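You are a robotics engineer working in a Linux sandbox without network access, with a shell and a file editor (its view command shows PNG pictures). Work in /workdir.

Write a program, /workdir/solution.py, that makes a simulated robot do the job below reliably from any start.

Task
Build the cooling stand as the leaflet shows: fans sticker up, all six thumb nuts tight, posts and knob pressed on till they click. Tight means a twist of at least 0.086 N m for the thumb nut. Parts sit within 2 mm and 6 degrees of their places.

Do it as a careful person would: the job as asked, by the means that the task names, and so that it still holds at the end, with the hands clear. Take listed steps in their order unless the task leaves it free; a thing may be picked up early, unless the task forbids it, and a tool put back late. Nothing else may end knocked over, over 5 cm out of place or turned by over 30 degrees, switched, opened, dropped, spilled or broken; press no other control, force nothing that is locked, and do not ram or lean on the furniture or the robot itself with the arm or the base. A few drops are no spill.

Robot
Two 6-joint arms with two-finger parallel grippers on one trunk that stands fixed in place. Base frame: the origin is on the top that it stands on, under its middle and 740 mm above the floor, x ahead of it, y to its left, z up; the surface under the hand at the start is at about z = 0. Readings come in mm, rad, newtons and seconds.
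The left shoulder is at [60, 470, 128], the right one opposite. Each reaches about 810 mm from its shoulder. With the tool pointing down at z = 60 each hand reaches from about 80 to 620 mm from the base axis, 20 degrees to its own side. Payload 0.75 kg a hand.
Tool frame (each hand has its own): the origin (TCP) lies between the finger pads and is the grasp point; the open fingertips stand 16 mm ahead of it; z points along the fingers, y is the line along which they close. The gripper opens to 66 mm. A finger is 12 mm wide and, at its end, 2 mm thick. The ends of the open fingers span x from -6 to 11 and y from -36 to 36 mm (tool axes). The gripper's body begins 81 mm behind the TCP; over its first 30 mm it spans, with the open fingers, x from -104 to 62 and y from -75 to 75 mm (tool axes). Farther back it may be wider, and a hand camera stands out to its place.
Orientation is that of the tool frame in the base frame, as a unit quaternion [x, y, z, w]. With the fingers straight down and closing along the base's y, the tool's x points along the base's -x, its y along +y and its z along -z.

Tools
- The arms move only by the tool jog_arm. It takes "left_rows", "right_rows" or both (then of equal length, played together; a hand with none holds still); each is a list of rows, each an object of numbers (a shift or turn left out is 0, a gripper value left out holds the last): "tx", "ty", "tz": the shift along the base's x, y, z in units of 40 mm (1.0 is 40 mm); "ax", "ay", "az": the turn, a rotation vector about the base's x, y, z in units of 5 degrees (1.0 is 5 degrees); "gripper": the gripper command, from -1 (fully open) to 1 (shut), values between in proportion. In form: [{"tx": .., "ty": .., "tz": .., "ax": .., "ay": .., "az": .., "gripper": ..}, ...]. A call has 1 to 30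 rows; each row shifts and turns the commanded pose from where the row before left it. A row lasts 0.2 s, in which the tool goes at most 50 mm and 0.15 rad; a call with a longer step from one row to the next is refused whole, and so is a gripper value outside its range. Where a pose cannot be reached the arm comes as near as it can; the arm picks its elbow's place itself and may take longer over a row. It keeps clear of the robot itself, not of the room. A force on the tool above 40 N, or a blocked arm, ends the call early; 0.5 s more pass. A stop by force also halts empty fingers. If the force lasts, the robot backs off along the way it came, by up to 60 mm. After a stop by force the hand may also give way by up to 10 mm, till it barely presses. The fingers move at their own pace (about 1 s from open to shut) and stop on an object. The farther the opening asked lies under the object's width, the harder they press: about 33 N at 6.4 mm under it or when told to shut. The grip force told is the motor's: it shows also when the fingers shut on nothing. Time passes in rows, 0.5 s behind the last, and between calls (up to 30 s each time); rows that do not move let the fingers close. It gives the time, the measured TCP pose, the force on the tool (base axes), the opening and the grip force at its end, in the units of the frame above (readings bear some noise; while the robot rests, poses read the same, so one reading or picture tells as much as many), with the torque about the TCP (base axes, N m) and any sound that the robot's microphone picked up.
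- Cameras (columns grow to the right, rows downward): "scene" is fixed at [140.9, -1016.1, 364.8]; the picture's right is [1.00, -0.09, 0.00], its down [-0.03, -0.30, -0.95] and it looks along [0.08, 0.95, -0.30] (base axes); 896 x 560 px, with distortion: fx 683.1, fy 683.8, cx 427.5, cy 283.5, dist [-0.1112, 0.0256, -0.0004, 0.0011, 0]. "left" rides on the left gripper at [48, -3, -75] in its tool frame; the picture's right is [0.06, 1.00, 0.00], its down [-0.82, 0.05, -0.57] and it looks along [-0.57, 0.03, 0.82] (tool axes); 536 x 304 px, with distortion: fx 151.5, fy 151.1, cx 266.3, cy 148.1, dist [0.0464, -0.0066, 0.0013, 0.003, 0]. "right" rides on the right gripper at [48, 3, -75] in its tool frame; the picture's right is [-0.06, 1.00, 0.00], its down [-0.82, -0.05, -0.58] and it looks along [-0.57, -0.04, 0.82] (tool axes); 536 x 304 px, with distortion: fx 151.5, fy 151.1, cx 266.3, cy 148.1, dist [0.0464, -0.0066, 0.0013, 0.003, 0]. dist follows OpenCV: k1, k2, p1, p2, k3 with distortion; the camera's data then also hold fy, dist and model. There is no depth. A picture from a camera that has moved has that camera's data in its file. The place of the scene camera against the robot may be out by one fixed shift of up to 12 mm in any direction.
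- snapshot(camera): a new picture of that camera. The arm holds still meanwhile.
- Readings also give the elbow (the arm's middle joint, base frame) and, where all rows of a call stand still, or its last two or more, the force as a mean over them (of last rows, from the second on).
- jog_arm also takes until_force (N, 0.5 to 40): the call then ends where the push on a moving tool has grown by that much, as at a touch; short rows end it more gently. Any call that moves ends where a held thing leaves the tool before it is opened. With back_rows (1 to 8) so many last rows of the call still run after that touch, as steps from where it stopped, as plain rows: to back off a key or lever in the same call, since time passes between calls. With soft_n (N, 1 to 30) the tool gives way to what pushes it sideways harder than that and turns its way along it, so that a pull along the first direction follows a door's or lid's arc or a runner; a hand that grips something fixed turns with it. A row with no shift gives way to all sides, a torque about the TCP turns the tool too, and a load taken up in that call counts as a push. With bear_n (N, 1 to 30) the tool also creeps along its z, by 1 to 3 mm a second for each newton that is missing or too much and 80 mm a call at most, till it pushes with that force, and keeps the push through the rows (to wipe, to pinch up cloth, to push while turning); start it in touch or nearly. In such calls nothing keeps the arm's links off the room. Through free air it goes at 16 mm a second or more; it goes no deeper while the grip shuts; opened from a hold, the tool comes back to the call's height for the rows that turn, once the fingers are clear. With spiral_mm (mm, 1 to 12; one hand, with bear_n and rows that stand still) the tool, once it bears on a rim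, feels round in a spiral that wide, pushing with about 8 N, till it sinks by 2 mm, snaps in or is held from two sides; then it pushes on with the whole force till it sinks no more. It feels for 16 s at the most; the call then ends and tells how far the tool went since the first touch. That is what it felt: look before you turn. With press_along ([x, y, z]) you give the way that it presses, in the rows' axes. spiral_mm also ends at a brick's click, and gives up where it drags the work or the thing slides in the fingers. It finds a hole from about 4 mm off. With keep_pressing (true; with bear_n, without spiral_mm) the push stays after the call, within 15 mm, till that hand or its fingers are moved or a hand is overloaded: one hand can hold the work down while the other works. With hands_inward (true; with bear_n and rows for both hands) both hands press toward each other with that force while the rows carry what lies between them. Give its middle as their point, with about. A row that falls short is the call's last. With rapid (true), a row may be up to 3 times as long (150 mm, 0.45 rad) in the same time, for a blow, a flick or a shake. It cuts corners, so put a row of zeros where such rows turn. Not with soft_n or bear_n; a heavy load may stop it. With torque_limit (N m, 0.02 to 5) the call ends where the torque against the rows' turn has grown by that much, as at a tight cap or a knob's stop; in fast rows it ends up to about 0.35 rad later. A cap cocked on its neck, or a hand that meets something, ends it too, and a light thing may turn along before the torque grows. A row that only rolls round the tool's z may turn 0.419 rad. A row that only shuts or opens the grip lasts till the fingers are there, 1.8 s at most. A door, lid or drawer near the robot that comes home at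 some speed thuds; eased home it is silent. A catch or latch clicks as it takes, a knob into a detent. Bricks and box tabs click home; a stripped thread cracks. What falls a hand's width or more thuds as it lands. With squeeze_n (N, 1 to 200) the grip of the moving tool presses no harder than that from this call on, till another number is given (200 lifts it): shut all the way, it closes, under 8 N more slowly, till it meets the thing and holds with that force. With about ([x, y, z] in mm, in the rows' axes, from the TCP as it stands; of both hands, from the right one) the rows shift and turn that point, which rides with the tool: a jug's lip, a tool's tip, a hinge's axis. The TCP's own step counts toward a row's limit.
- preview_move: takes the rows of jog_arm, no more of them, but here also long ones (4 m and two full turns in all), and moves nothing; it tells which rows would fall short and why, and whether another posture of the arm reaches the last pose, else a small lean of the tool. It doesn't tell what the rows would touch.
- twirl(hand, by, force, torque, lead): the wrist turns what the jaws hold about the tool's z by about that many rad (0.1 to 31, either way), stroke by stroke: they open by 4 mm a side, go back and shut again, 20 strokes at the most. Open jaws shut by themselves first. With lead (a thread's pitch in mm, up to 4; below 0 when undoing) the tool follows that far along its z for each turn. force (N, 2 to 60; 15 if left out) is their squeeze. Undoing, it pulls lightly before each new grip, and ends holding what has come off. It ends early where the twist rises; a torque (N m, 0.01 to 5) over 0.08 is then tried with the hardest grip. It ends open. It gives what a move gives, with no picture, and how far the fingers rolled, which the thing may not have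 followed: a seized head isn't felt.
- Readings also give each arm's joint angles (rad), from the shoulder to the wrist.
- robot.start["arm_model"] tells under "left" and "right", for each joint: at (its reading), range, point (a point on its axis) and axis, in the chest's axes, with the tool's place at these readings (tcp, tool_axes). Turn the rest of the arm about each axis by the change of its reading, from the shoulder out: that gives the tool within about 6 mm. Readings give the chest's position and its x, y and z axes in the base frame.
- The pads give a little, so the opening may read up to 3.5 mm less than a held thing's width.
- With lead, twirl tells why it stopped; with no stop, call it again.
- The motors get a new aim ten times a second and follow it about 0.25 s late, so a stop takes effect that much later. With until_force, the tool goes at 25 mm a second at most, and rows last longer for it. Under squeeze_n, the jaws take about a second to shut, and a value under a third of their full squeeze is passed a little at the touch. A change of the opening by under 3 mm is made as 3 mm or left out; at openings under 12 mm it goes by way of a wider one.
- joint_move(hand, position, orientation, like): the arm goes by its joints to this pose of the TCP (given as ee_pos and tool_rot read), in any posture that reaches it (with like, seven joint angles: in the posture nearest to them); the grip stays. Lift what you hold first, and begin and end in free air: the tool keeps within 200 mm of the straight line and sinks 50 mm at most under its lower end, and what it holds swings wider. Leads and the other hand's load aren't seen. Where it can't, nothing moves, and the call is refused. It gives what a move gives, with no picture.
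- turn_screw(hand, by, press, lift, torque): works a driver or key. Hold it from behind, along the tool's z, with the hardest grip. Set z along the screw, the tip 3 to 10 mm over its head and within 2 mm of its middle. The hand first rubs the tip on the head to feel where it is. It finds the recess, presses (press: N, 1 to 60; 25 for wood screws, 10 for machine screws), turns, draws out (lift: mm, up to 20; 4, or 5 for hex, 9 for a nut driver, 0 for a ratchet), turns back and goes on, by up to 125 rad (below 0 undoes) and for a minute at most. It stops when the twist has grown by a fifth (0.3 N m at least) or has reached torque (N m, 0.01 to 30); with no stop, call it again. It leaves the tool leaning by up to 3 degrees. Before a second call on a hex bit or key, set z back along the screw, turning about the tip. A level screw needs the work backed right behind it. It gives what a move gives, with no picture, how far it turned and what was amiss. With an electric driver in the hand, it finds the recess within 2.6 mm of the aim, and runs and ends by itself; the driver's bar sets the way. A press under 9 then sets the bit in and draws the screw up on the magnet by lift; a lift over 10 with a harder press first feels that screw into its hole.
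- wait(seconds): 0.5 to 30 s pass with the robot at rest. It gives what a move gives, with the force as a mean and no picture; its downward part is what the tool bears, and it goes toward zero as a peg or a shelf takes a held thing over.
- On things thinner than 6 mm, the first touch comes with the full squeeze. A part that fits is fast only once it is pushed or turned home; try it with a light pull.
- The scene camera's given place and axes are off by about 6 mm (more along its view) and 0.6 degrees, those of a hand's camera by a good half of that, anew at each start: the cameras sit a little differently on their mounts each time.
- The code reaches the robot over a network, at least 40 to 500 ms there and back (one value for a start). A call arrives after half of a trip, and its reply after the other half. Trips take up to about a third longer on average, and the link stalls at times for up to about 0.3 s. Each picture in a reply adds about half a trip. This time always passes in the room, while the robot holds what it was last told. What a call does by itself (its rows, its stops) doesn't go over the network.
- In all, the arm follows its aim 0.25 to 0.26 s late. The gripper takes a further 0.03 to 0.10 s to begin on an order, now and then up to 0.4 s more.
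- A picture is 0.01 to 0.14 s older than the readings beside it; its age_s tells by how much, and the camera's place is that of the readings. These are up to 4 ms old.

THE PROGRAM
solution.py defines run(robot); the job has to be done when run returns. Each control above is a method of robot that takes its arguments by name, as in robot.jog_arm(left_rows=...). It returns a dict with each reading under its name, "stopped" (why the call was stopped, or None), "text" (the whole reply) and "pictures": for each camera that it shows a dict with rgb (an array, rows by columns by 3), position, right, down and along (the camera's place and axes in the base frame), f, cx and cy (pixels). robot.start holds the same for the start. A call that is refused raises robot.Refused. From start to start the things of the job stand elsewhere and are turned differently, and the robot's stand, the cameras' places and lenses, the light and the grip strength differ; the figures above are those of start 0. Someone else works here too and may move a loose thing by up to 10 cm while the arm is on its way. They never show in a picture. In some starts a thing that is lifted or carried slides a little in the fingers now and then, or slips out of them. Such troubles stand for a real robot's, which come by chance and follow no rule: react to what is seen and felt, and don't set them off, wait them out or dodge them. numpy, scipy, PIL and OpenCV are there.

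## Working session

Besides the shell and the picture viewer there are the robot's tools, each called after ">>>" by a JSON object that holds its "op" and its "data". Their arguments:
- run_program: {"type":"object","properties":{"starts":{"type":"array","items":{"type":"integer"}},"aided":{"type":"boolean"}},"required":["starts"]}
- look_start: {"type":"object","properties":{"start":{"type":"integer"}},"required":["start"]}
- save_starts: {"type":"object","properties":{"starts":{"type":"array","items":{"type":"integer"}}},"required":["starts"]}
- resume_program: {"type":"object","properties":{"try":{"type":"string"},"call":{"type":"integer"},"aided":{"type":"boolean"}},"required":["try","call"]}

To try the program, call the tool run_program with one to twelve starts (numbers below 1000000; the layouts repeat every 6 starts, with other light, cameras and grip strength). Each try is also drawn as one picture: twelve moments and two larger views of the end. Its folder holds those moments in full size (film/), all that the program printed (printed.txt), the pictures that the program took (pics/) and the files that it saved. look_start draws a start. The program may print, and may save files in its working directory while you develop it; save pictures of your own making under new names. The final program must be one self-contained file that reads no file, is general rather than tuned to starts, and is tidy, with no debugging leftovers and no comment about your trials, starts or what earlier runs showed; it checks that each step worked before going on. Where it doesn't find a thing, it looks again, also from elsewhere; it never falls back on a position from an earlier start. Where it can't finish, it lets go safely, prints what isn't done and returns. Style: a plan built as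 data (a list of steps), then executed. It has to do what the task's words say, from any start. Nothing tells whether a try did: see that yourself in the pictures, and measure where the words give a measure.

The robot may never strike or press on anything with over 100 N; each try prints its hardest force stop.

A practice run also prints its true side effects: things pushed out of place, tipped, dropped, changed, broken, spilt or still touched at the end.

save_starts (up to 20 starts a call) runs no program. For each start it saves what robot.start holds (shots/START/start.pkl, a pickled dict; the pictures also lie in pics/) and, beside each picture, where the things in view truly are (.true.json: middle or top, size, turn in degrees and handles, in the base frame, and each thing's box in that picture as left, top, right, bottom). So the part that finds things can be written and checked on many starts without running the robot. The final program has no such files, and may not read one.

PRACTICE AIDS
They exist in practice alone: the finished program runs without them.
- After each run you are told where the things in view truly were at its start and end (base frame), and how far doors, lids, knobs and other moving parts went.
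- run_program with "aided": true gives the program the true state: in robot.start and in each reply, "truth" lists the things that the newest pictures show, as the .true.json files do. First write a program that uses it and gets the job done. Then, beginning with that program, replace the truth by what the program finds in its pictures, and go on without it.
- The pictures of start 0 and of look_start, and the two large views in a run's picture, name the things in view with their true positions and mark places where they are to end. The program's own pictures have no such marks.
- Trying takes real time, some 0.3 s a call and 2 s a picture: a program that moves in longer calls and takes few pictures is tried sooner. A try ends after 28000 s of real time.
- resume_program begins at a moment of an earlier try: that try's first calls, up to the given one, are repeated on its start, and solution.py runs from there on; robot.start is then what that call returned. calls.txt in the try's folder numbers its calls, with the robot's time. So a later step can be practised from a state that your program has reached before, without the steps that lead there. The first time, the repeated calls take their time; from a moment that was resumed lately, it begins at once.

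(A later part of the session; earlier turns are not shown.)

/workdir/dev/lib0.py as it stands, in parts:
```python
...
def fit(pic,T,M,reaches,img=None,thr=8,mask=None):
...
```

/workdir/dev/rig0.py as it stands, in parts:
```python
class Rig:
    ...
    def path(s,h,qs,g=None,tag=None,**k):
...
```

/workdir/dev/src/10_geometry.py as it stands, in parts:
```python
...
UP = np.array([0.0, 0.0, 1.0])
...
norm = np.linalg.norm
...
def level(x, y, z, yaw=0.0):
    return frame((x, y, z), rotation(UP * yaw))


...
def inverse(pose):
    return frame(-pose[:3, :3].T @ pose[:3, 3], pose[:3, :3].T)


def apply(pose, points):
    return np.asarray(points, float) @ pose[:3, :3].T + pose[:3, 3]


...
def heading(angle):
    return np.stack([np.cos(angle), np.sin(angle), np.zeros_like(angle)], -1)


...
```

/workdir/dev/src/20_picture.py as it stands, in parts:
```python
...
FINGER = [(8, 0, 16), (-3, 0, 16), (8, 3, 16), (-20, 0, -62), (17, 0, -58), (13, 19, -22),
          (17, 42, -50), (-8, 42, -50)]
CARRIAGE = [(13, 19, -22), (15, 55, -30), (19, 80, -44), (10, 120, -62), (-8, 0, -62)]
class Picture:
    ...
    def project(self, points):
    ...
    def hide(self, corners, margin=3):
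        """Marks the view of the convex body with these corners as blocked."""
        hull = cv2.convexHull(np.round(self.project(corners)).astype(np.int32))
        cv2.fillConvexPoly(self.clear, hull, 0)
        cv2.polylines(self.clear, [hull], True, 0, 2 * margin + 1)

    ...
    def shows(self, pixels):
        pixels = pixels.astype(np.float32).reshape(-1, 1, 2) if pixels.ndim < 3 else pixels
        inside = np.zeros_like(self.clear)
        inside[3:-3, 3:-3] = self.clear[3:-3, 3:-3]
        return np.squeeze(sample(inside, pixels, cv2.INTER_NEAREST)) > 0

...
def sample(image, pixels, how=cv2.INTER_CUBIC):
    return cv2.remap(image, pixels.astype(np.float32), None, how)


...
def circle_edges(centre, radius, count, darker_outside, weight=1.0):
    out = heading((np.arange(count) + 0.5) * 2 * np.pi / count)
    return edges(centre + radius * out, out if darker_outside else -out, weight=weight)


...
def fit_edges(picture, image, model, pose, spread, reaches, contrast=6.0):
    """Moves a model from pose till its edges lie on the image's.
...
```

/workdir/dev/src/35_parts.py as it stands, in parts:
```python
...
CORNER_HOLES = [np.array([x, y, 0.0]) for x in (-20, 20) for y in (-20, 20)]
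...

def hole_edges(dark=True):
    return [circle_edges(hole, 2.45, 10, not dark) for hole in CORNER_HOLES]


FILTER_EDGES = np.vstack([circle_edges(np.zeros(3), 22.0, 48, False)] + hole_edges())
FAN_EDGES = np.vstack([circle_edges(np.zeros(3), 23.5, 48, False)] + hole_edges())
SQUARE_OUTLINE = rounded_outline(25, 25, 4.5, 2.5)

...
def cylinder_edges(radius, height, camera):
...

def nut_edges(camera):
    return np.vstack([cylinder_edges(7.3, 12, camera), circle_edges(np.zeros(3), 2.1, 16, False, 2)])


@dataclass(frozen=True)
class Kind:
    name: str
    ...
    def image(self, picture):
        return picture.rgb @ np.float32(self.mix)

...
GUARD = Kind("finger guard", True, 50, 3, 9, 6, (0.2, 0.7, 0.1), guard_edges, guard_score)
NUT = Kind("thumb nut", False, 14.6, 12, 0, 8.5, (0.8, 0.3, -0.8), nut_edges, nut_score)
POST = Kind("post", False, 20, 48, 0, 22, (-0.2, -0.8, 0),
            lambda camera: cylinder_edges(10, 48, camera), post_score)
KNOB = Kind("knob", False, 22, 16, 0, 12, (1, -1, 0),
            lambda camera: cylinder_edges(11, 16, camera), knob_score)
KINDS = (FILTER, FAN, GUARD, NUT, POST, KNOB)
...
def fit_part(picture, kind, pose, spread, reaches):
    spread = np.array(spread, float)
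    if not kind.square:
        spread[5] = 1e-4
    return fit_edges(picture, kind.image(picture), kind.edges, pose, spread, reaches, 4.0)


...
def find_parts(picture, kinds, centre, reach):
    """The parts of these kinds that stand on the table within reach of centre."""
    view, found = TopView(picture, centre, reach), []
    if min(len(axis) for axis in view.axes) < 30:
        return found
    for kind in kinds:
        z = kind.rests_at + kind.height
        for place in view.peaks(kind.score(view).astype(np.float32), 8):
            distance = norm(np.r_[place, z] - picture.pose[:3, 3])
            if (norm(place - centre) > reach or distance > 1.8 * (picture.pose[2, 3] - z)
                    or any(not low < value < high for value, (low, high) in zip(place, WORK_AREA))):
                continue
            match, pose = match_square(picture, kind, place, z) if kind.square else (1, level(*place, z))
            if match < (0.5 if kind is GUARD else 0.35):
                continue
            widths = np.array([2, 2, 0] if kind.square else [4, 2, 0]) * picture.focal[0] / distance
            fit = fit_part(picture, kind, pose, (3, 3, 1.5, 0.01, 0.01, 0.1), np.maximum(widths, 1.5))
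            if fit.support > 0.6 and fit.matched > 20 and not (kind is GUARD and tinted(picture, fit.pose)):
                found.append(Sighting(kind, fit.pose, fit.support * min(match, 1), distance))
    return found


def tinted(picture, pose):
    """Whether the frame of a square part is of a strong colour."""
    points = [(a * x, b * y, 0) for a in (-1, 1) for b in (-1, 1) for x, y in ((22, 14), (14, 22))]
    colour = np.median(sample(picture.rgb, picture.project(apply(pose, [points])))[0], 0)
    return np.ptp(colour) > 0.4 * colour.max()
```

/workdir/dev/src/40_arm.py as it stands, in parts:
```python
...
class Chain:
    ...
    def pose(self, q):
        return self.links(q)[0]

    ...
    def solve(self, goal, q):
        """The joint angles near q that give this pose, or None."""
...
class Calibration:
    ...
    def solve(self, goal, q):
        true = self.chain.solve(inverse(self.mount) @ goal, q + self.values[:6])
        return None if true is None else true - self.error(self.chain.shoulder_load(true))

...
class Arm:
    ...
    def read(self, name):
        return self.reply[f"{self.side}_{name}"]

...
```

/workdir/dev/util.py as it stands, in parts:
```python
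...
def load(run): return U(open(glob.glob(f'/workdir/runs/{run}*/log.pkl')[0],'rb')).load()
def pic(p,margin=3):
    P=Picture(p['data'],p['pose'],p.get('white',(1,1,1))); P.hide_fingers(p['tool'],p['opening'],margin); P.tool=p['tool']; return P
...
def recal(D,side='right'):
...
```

View /workdir/v/a.png

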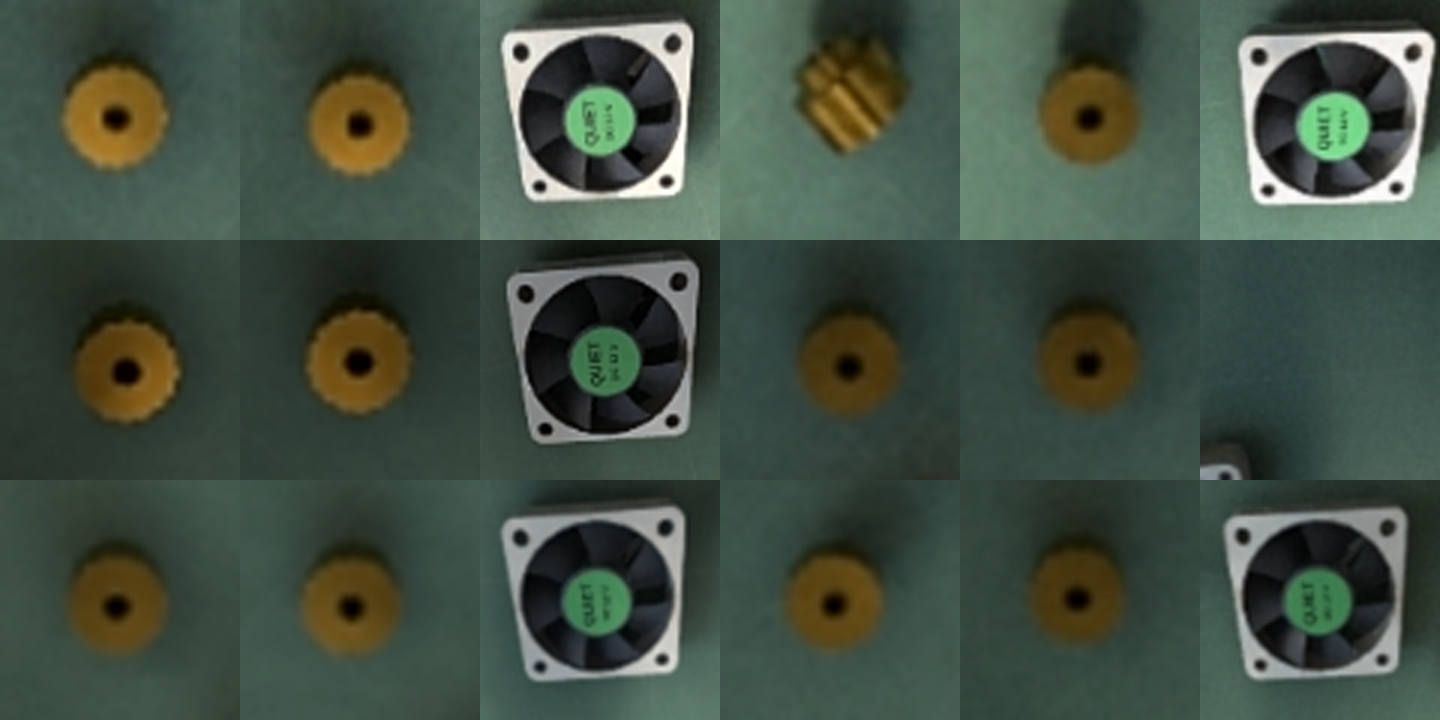

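```bash
cd /workdir/dev; cat > a33.py <<'E'
from util import *
def radial(P,img,T,c,r0,z,sign,reach=2.5,n=24):
    out=heading((np.arange(n)+.5)*2*np.pi/n); rs=np.arange(r0-reach,r0+reach,.05)
    pts=apply(T,np.array(c)+(0,0,z)+rs[None,:,None]*out[:,None]); pr=sample(img,P.project(pts))
    d=cv2.GaussianBlur(np.gradient(pr,axis=1)*sign,(0,0),sigmaX=4,sigmaY=.01); r=rs[d.argmax(1)]
    A=np.c_[np.ones(n),out[:,:2]]; x=np.linalg.lstsq(A,r,rcond=None)[0]; return np.r_[x,np.std(r-A@x)]
for s in range(20,26):
    D=load(f'008_start{s}'); recal(D)
    for p in D['pics']:
        if not(p['tag'] and p['tag'][0]=='close'): continue
        P=pic(p); c=p['tag'][2]
        for kind in (FAN,FILTER):
          if kind.name in p['tag'][1]:
            F=find_parts(P,[kind],c[:2],30)
            if not F: continue
            T=F[0].pose.copy(); img=kind.image(P)
            f=fit_edges(P,img,lambda _:np.vstack([circle_edges(h,2.4,24,False) for h in CORNER_HOLES]),T,(3,3,5,.001,.001,.1),(2,1.5,1.5),4); T=f.pose
            print(s,kind.name,'z',T[2,3].round(1),'cam',apply(inverse(T),P.pose[:3,3]).round(),'vent',radial(P,img,T,(0,0,0),23,0,1),'stick',radial(P,P.rgb[...,1].copy(),T,(0,0,0),10,0,-1),'hole',np.mean([radial(P,img,T,h,2.4,0,1,1.2)[0] for h in CORNER_HOLES]).round(2))
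        if 'nut' in p['tag'][1]:
            img=P.rgb[...,0].copy()
            f=fit_edges(P,img,lambda _:circle_edges(np.zeros(3),2.1,24,False),level(c[0],c[1],12),(3,3,.001,.001,.001,.001),(3,2,1.5),4); T=f.pose
            print(s,'nut',(T[:2,3]-c[:2]),'hole',radial(P,img,T,(0,0,0),2.1,0,1,1.2),'rim',radial(P,img,T,(0,0,0),7.3,0,-1,1.5),radial(P,NUT.image(P),T,(0,0,0),7.3,0,-1,1.5))
E
python a33.py
```

```text
20 fan z 12.8 cam [-48.   2. 129.] vent [23.33 -0.1  -0.07  0.16] stick [10.17 -0.04 -0.11  0.18] hole 2.17
20 nut [-0.58 -0.53] hole [ 1.84 -0.3  -0.21  0.14] rim [ 7.24 -0.23 -0.26  0.12] [ 7.19 -0.28 -0.3   0.16]
20 nut [-0.4  -0.07] hole [ 1.84 -0.23 -0.05  0.12] rim [ 7.21 -0.06  0.03  0.1 ] [ 7.2  -0.11  0.01  0.16]
21 fan z 12.5 cam [-51. -10. 125.] vent [23.36 -0.08  0.07  0.11] stick [10.29 -0.12 -0.14  0.2 ] hole 2.12
21 nut [-0.25 -0.44] hole [ 2.03 -0.26 -0.02  0.79] rim [ 7.19  0.04 -0.61  0.88] [ 6.91 -0.41 -0.44  1.01]
21 nut [-1.49  0.42] hole [ 1.86 -0.12 -0.01  0.13] rim [ 6.97 -0.54 -0.07  0.97] [ 6.96 -0.37  0.    0.29]
22 fan z 12.5 cam [-47.  -0. 130.] vent [23.39  0.03  0.03  0.09] stick [10.09 -0.04  0.05  0.13] hole 2.25
22 nut [-0.    1.38] hole [ 1.96 -0.05  0.02  0.07] rim [ 7.22  0.07 -0.    0.12] [ 7.23  0.01 -0.    0.15]
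22 nut [-0.54  0.25] hole [ 1.96 -0.01  0.    0.07] rim [ 7.25 -0.01  0.02  0.13] [ 7.21 -0.05 -0.03  0.17]
23 nut [-1.04  0.75] hole [ 1.81 -0.26  0.1   0.15] rim [ 7.3  -0.09  0.05  0.38] [ 7.23 -0.23  0.15  0.27]
23 nut [-0.99  0.55] hole [ 1.81 -0.12  0.25  0.11] rim [ 7.14 -0.16  0.16  0.41] [ 7.14 -0.23  0.25  0.25]
24 dust filter z 5.9 cam [ -3. -50. 133.] vent [22.1   0.04  0.07  0.19] stick [10.04 -0.2   0.15  1.62] hole 2.09
24 fan z 13.1 cam [ -2. -50. 136.] vent [23.33 -0.06 -0.03  0.16] stick [10.42  0.12 -0.12  0.3 ] hole 2.05
24 nut [0.41 0.07] hole [ 1.81 -0.22 -0.2   0.17] rim [ 7.34 -0.14 -0.02  0.28] [ 7.25 -0.26 -0.29  0.27]
24 nut [ 0.63 -0.19] hole [ 1.85  0.13 -0.24  0.16] rim [ 7.26  0.1  -0.3   0.19] [ 7.23  0.05 -0.33  0.22]
25 fan z 12.4 cam [ -2. -49. 137.] vent [23.36 -0.07 -0.01  0.16] stick [10.29  0.04 -0.08  0.23] hole 1.99
25 nut [ 0.4  -0.32] hole [ 1.53  0.17 -0.51  0.17] rim [ 7.34  0.15 -0.38  0.32] [ 7.26 -0.01 -0.51  0.26]
25 nut [-0.17 -0.7 ] hole [ 1.67 -0.33 -0.33  0.21] rim [ 7.3  -0.16 -0.35  0.62] [ 7.12 -0.55 -0.59  0.28]
```

```bash
cd /workdir/dev; cat > a34.py <<'E'
from util import *
exec(open('a33.py').read().split('for s in range')[0])
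def sides(P,img,T,sign):
    o=[]
    for k in range(4):
        n=heading(np.array(k*np.pi/2)); t=np.cross(UP,n); rs=np.arange(23.6,27,.05)
        pts=apply(T,rs[None,:,None]*n+np.array([-17,-16,-15,-14,14,15,16,17])[:,None,None]*t); pr=sample(img,P.project(pts)).mean(0)
        o.append(rs[(sign*cv2.GaussianBlur(np.gradient(pr)[None],(0,0),3)[0]).argmax()])
    return np.array(o)
for s in range(20,26):
    D=load(f'008_start{s}'); recal(D)
    for p in D['pics']:
        if not(p['tag'] and p['tag'][0]=='close'): continue
        P=pic(p); c=p['tag'][2]
        for kind in (FAN,FILTER):
          if kind.name in p['tag'][1]:
            F=find_parts(P,[kind],c[:2],30)
            if not F: continue
            T=F[0].pose.copy(); img=kind.image(P)
            f=fit_edges(P,img,lambda _:np.vstack([circle_edges(h,2.2,24,False) for h in CORNER_HOLES]),T,(3,3,5,.001,.001,.1),(2,1.5,1.5),4); T=f.pose
            print(s,kind.name,'z',T[2,3].round(1),sides(P,img,T,-1))
            # triangulate
            A=np.zeros((3,3)); b=np.zeros(3); n=0
            for q in D['pics']:
                Q=pic(q)
                if not Q.shows(Q.project(apply(T,np.array(CORNER_HOLES)*1.3))).all() or norm(Q.pose[:3,3]-T[:3,3])>330: continue
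                g=fit_part(Q,kind,T,(3,3,3,.001,.001,.01),(3,2,1.5))
                if g.support<.7: continue
                d=g.pose[:3,3]-Q.pose[:3,3]; d/=norm(d); M=np.eye(3)-np.outer(d,d); A+=M; b+=M@Q.pose[:3,3]; n+=1
            if n>2: print('   tri',n,np.linalg.solve(A,b)-np.r_[T[:2,3],0])
E
python a34.py
```

```text
20 fan z 13.5 [25.15 25.15 25.05 25.1 ]
   tri 4 [ 0.08 -0.51 14.8 ]
21 fan z 13.7 [25.15 25.25 25.15 25.05]
   tri 10 [ 0.28 -2.15 16.35]
22 fan z 13.0 [25.05 25.1  24.95 25.05]
   tri 4 [ 0.04 -0.3  14.99]
24 dust filter z 7.1 [25.1  25.35 25.2  25.  ]
   tri 3 [ 0.27 -0.3   7.7 ]
24 fan z 14.4 [25.1  25.15 25.2  25.1 ]
   tri 6 [ 0.43 -0.27 14.62]
25 fan z 14.0 [25.3  25.35 25.2  25.15]
   tri 9 [ 0.32 -0.17 14.84]
```

```bash
cd /workdir/dev; python - <<'E'
p='src/35_parts.py'; s=open(p).read()
s=s.replace('''def hole_edges(dark=True):
    return [circle_edges(hole, 2.45, 10, not dark) for hole in CORNER_HOLES]


FILTER_EDGES = np.vstack([circle_edges(np.zeros(3), 22.0, 48, False)] + hole_edges())
FAN_EDGES = np.vstack([circle_edges(np.zeros(3), 23.5, 48, False)] + hole_edges())
''','''HOLE_EDGES = [circle_edges(hole, 2.15, 10, False) for hole in CORNER_HOLES]
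FILTER_EDGES = np.vstack([circle_edges(np.zeros(3), 21.9, 48, False)] + HOLE_EDGES)
FAN_EDGES = np.vstack([circle_edges(np.zeros(3), 23.0, 48, False)] + HOLE_EDGES)
NUT_EDGES = np.vstack([circle_edges(np.zeros(3), 7.25, 32, True),
                       circle_edges(np.zeros(3), 1.85, 16, False, 2)])
''')
s=s.replace('''def nut_edges(camera):
    return np.vstack([cylinder_edges(7.3, 12, camera), circle_edges(np.zeros(3), 2.1, 16, False, 2)])


''','')
s=s.replace('(0.8, 0.3, -0.8), nut_edges, nut_score)','(1, 0, -0.5), lambda _: NUT_EDGES, nut_score)')
s=s.replace('KNOB = Kind("knob", False, 22, 16, 0, 12, (1, -1, 0),\n            lambda camera: cylinder_edges(11, 16, camera), knob_score)','KNOB = Kind("knob", False, 22, 15, 0, 11, (1, -1, 0),\n            lambda camera: cylinder_edges(11, 15, camera), knob_score)')
s=s.replace('POST = Kind("post", False, 20, 48, 0, 22,','POST = Kind("post", False, 20, 48, 0, 20,')
s=s.replace('''@dataclass
class Sighting:''','''@dataclass(eq=False)
class Sighting:''')
s=s.replace('''            if fit.support > 0.6 and fit.matched > 20 and not (kind is GUARD and tinted(picture, fit.pose)):
                found.append(Sighting(kind, fit.pose, fit.support * min(match, 1), distance))
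    return found
''','''            if fit.support < 0.6 or fit.matched < 20 or kind is GUARD and tinted(picture, fit.pose):
                continue
            pose = along_rails(picture, fit.pose) if kind is GUARD else fit.pose
            found.append(Sighting(kind, pose, fit.support * min(match, 1), distance))
    return found


def along_rails(picture, pose):
    """A guard's pose, with its x along the wooden rails that it lies on."""
    points = [(a * x, b * y, -3) for a in (-1, 1) for b in (-1, 1) for x in (28, 32, 36) for y in (9, 13)]

    def wood(trial):
        colours = sample(picture.rgb, picture.project(apply(trial, [points])))[0]
        return np.maximum(colours[:, 0] - colours[:, 2], 0).sum()

    return max((pose, pose @ level(0, 0, 0, np.pi / 2)), key=wood)
''')
open(p,'w').write(s)

p='src/20_picture.py'; s=open(p).read()
s=s.replace('''        """Marks the view of the convex body with these corners as blocked."""
''','''        """Marks the view of the convex body with these corners as blocked."""
        if apply(inverse(self.pose), corners)[:, 2].min() < 0:
            return
''')
open(p,'w').write(s)
E
python - <<'E'
import sys; sys.path.insert(0,'/workdir/dev')
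from util import *
D=load('008_start20'); a=recal(D); print(np.degrees(a.chain.limits))
p=D['pics'][0]; print(apply(inverse(a.calibration.eye),np.array(FINGER))[:,2],apply(inverse(a.calibration.eye),np.array(CARRIAGE))[:,2])
print([l['r'] for l in D['log'] if l['name']=='preview_move'][0].keys()); print(D['log'][0]['r'].keys())
print(a.chain.points, a.chain.axes, a.chain.zero)
E
```

```text
[[-175.  175.]
 [-104.   70.]
 [   2.  178.]
 [-175.  175.]
 [-105.  126.]
 [-175.  175.]]
[ 95.32 101.67  95.22  47.86  29.76  60.81  34.9   49.34] [60.81 51.95 37.4  26.6  40.93]
dict_keys(['stopped', 'text', 'right hand would fall short', 'truth'])
dict_keys(['stopped', 'text', 't', 'left_ee_pos', 'left_tool_rot', 'left_wrist_force', 'left_moment', 'left_gripper_width', 'left_grip_force', 'left_joint angles', 'left_elbow', 'right_ee_pos', 'right_tool_rot', 'right_wrist_force', 'right_moment', 'right_gripper_width', 'right_grip_force', 'right_joint angles', 'right_elbow', "left joints allow a turn about the tool's z of", 'chest position', 'chest axes', 'truth'])
[[  60.2 -469.9   80. ]
 [  60.2 -469.9  128. ]
 [  56.3 -472.7  433.9]
 [ 209.7 -361.4  497.6]
 [ 286.4 -305.7  529.5]
 [ 285.7 -306.3  424.8]] [[ 0.    0.    1.  ]
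 [-0.59  0.81  0.  ]
 [-0.59  0.81  0.  ]
 [ 0.77  0.56  0.32]
 [-0.59  0.81 -0.  ]
 [-0.01 -0.01 -1.  ]] [ 0.63 -0.21  1.46 -0.    1.9   0.63]
```

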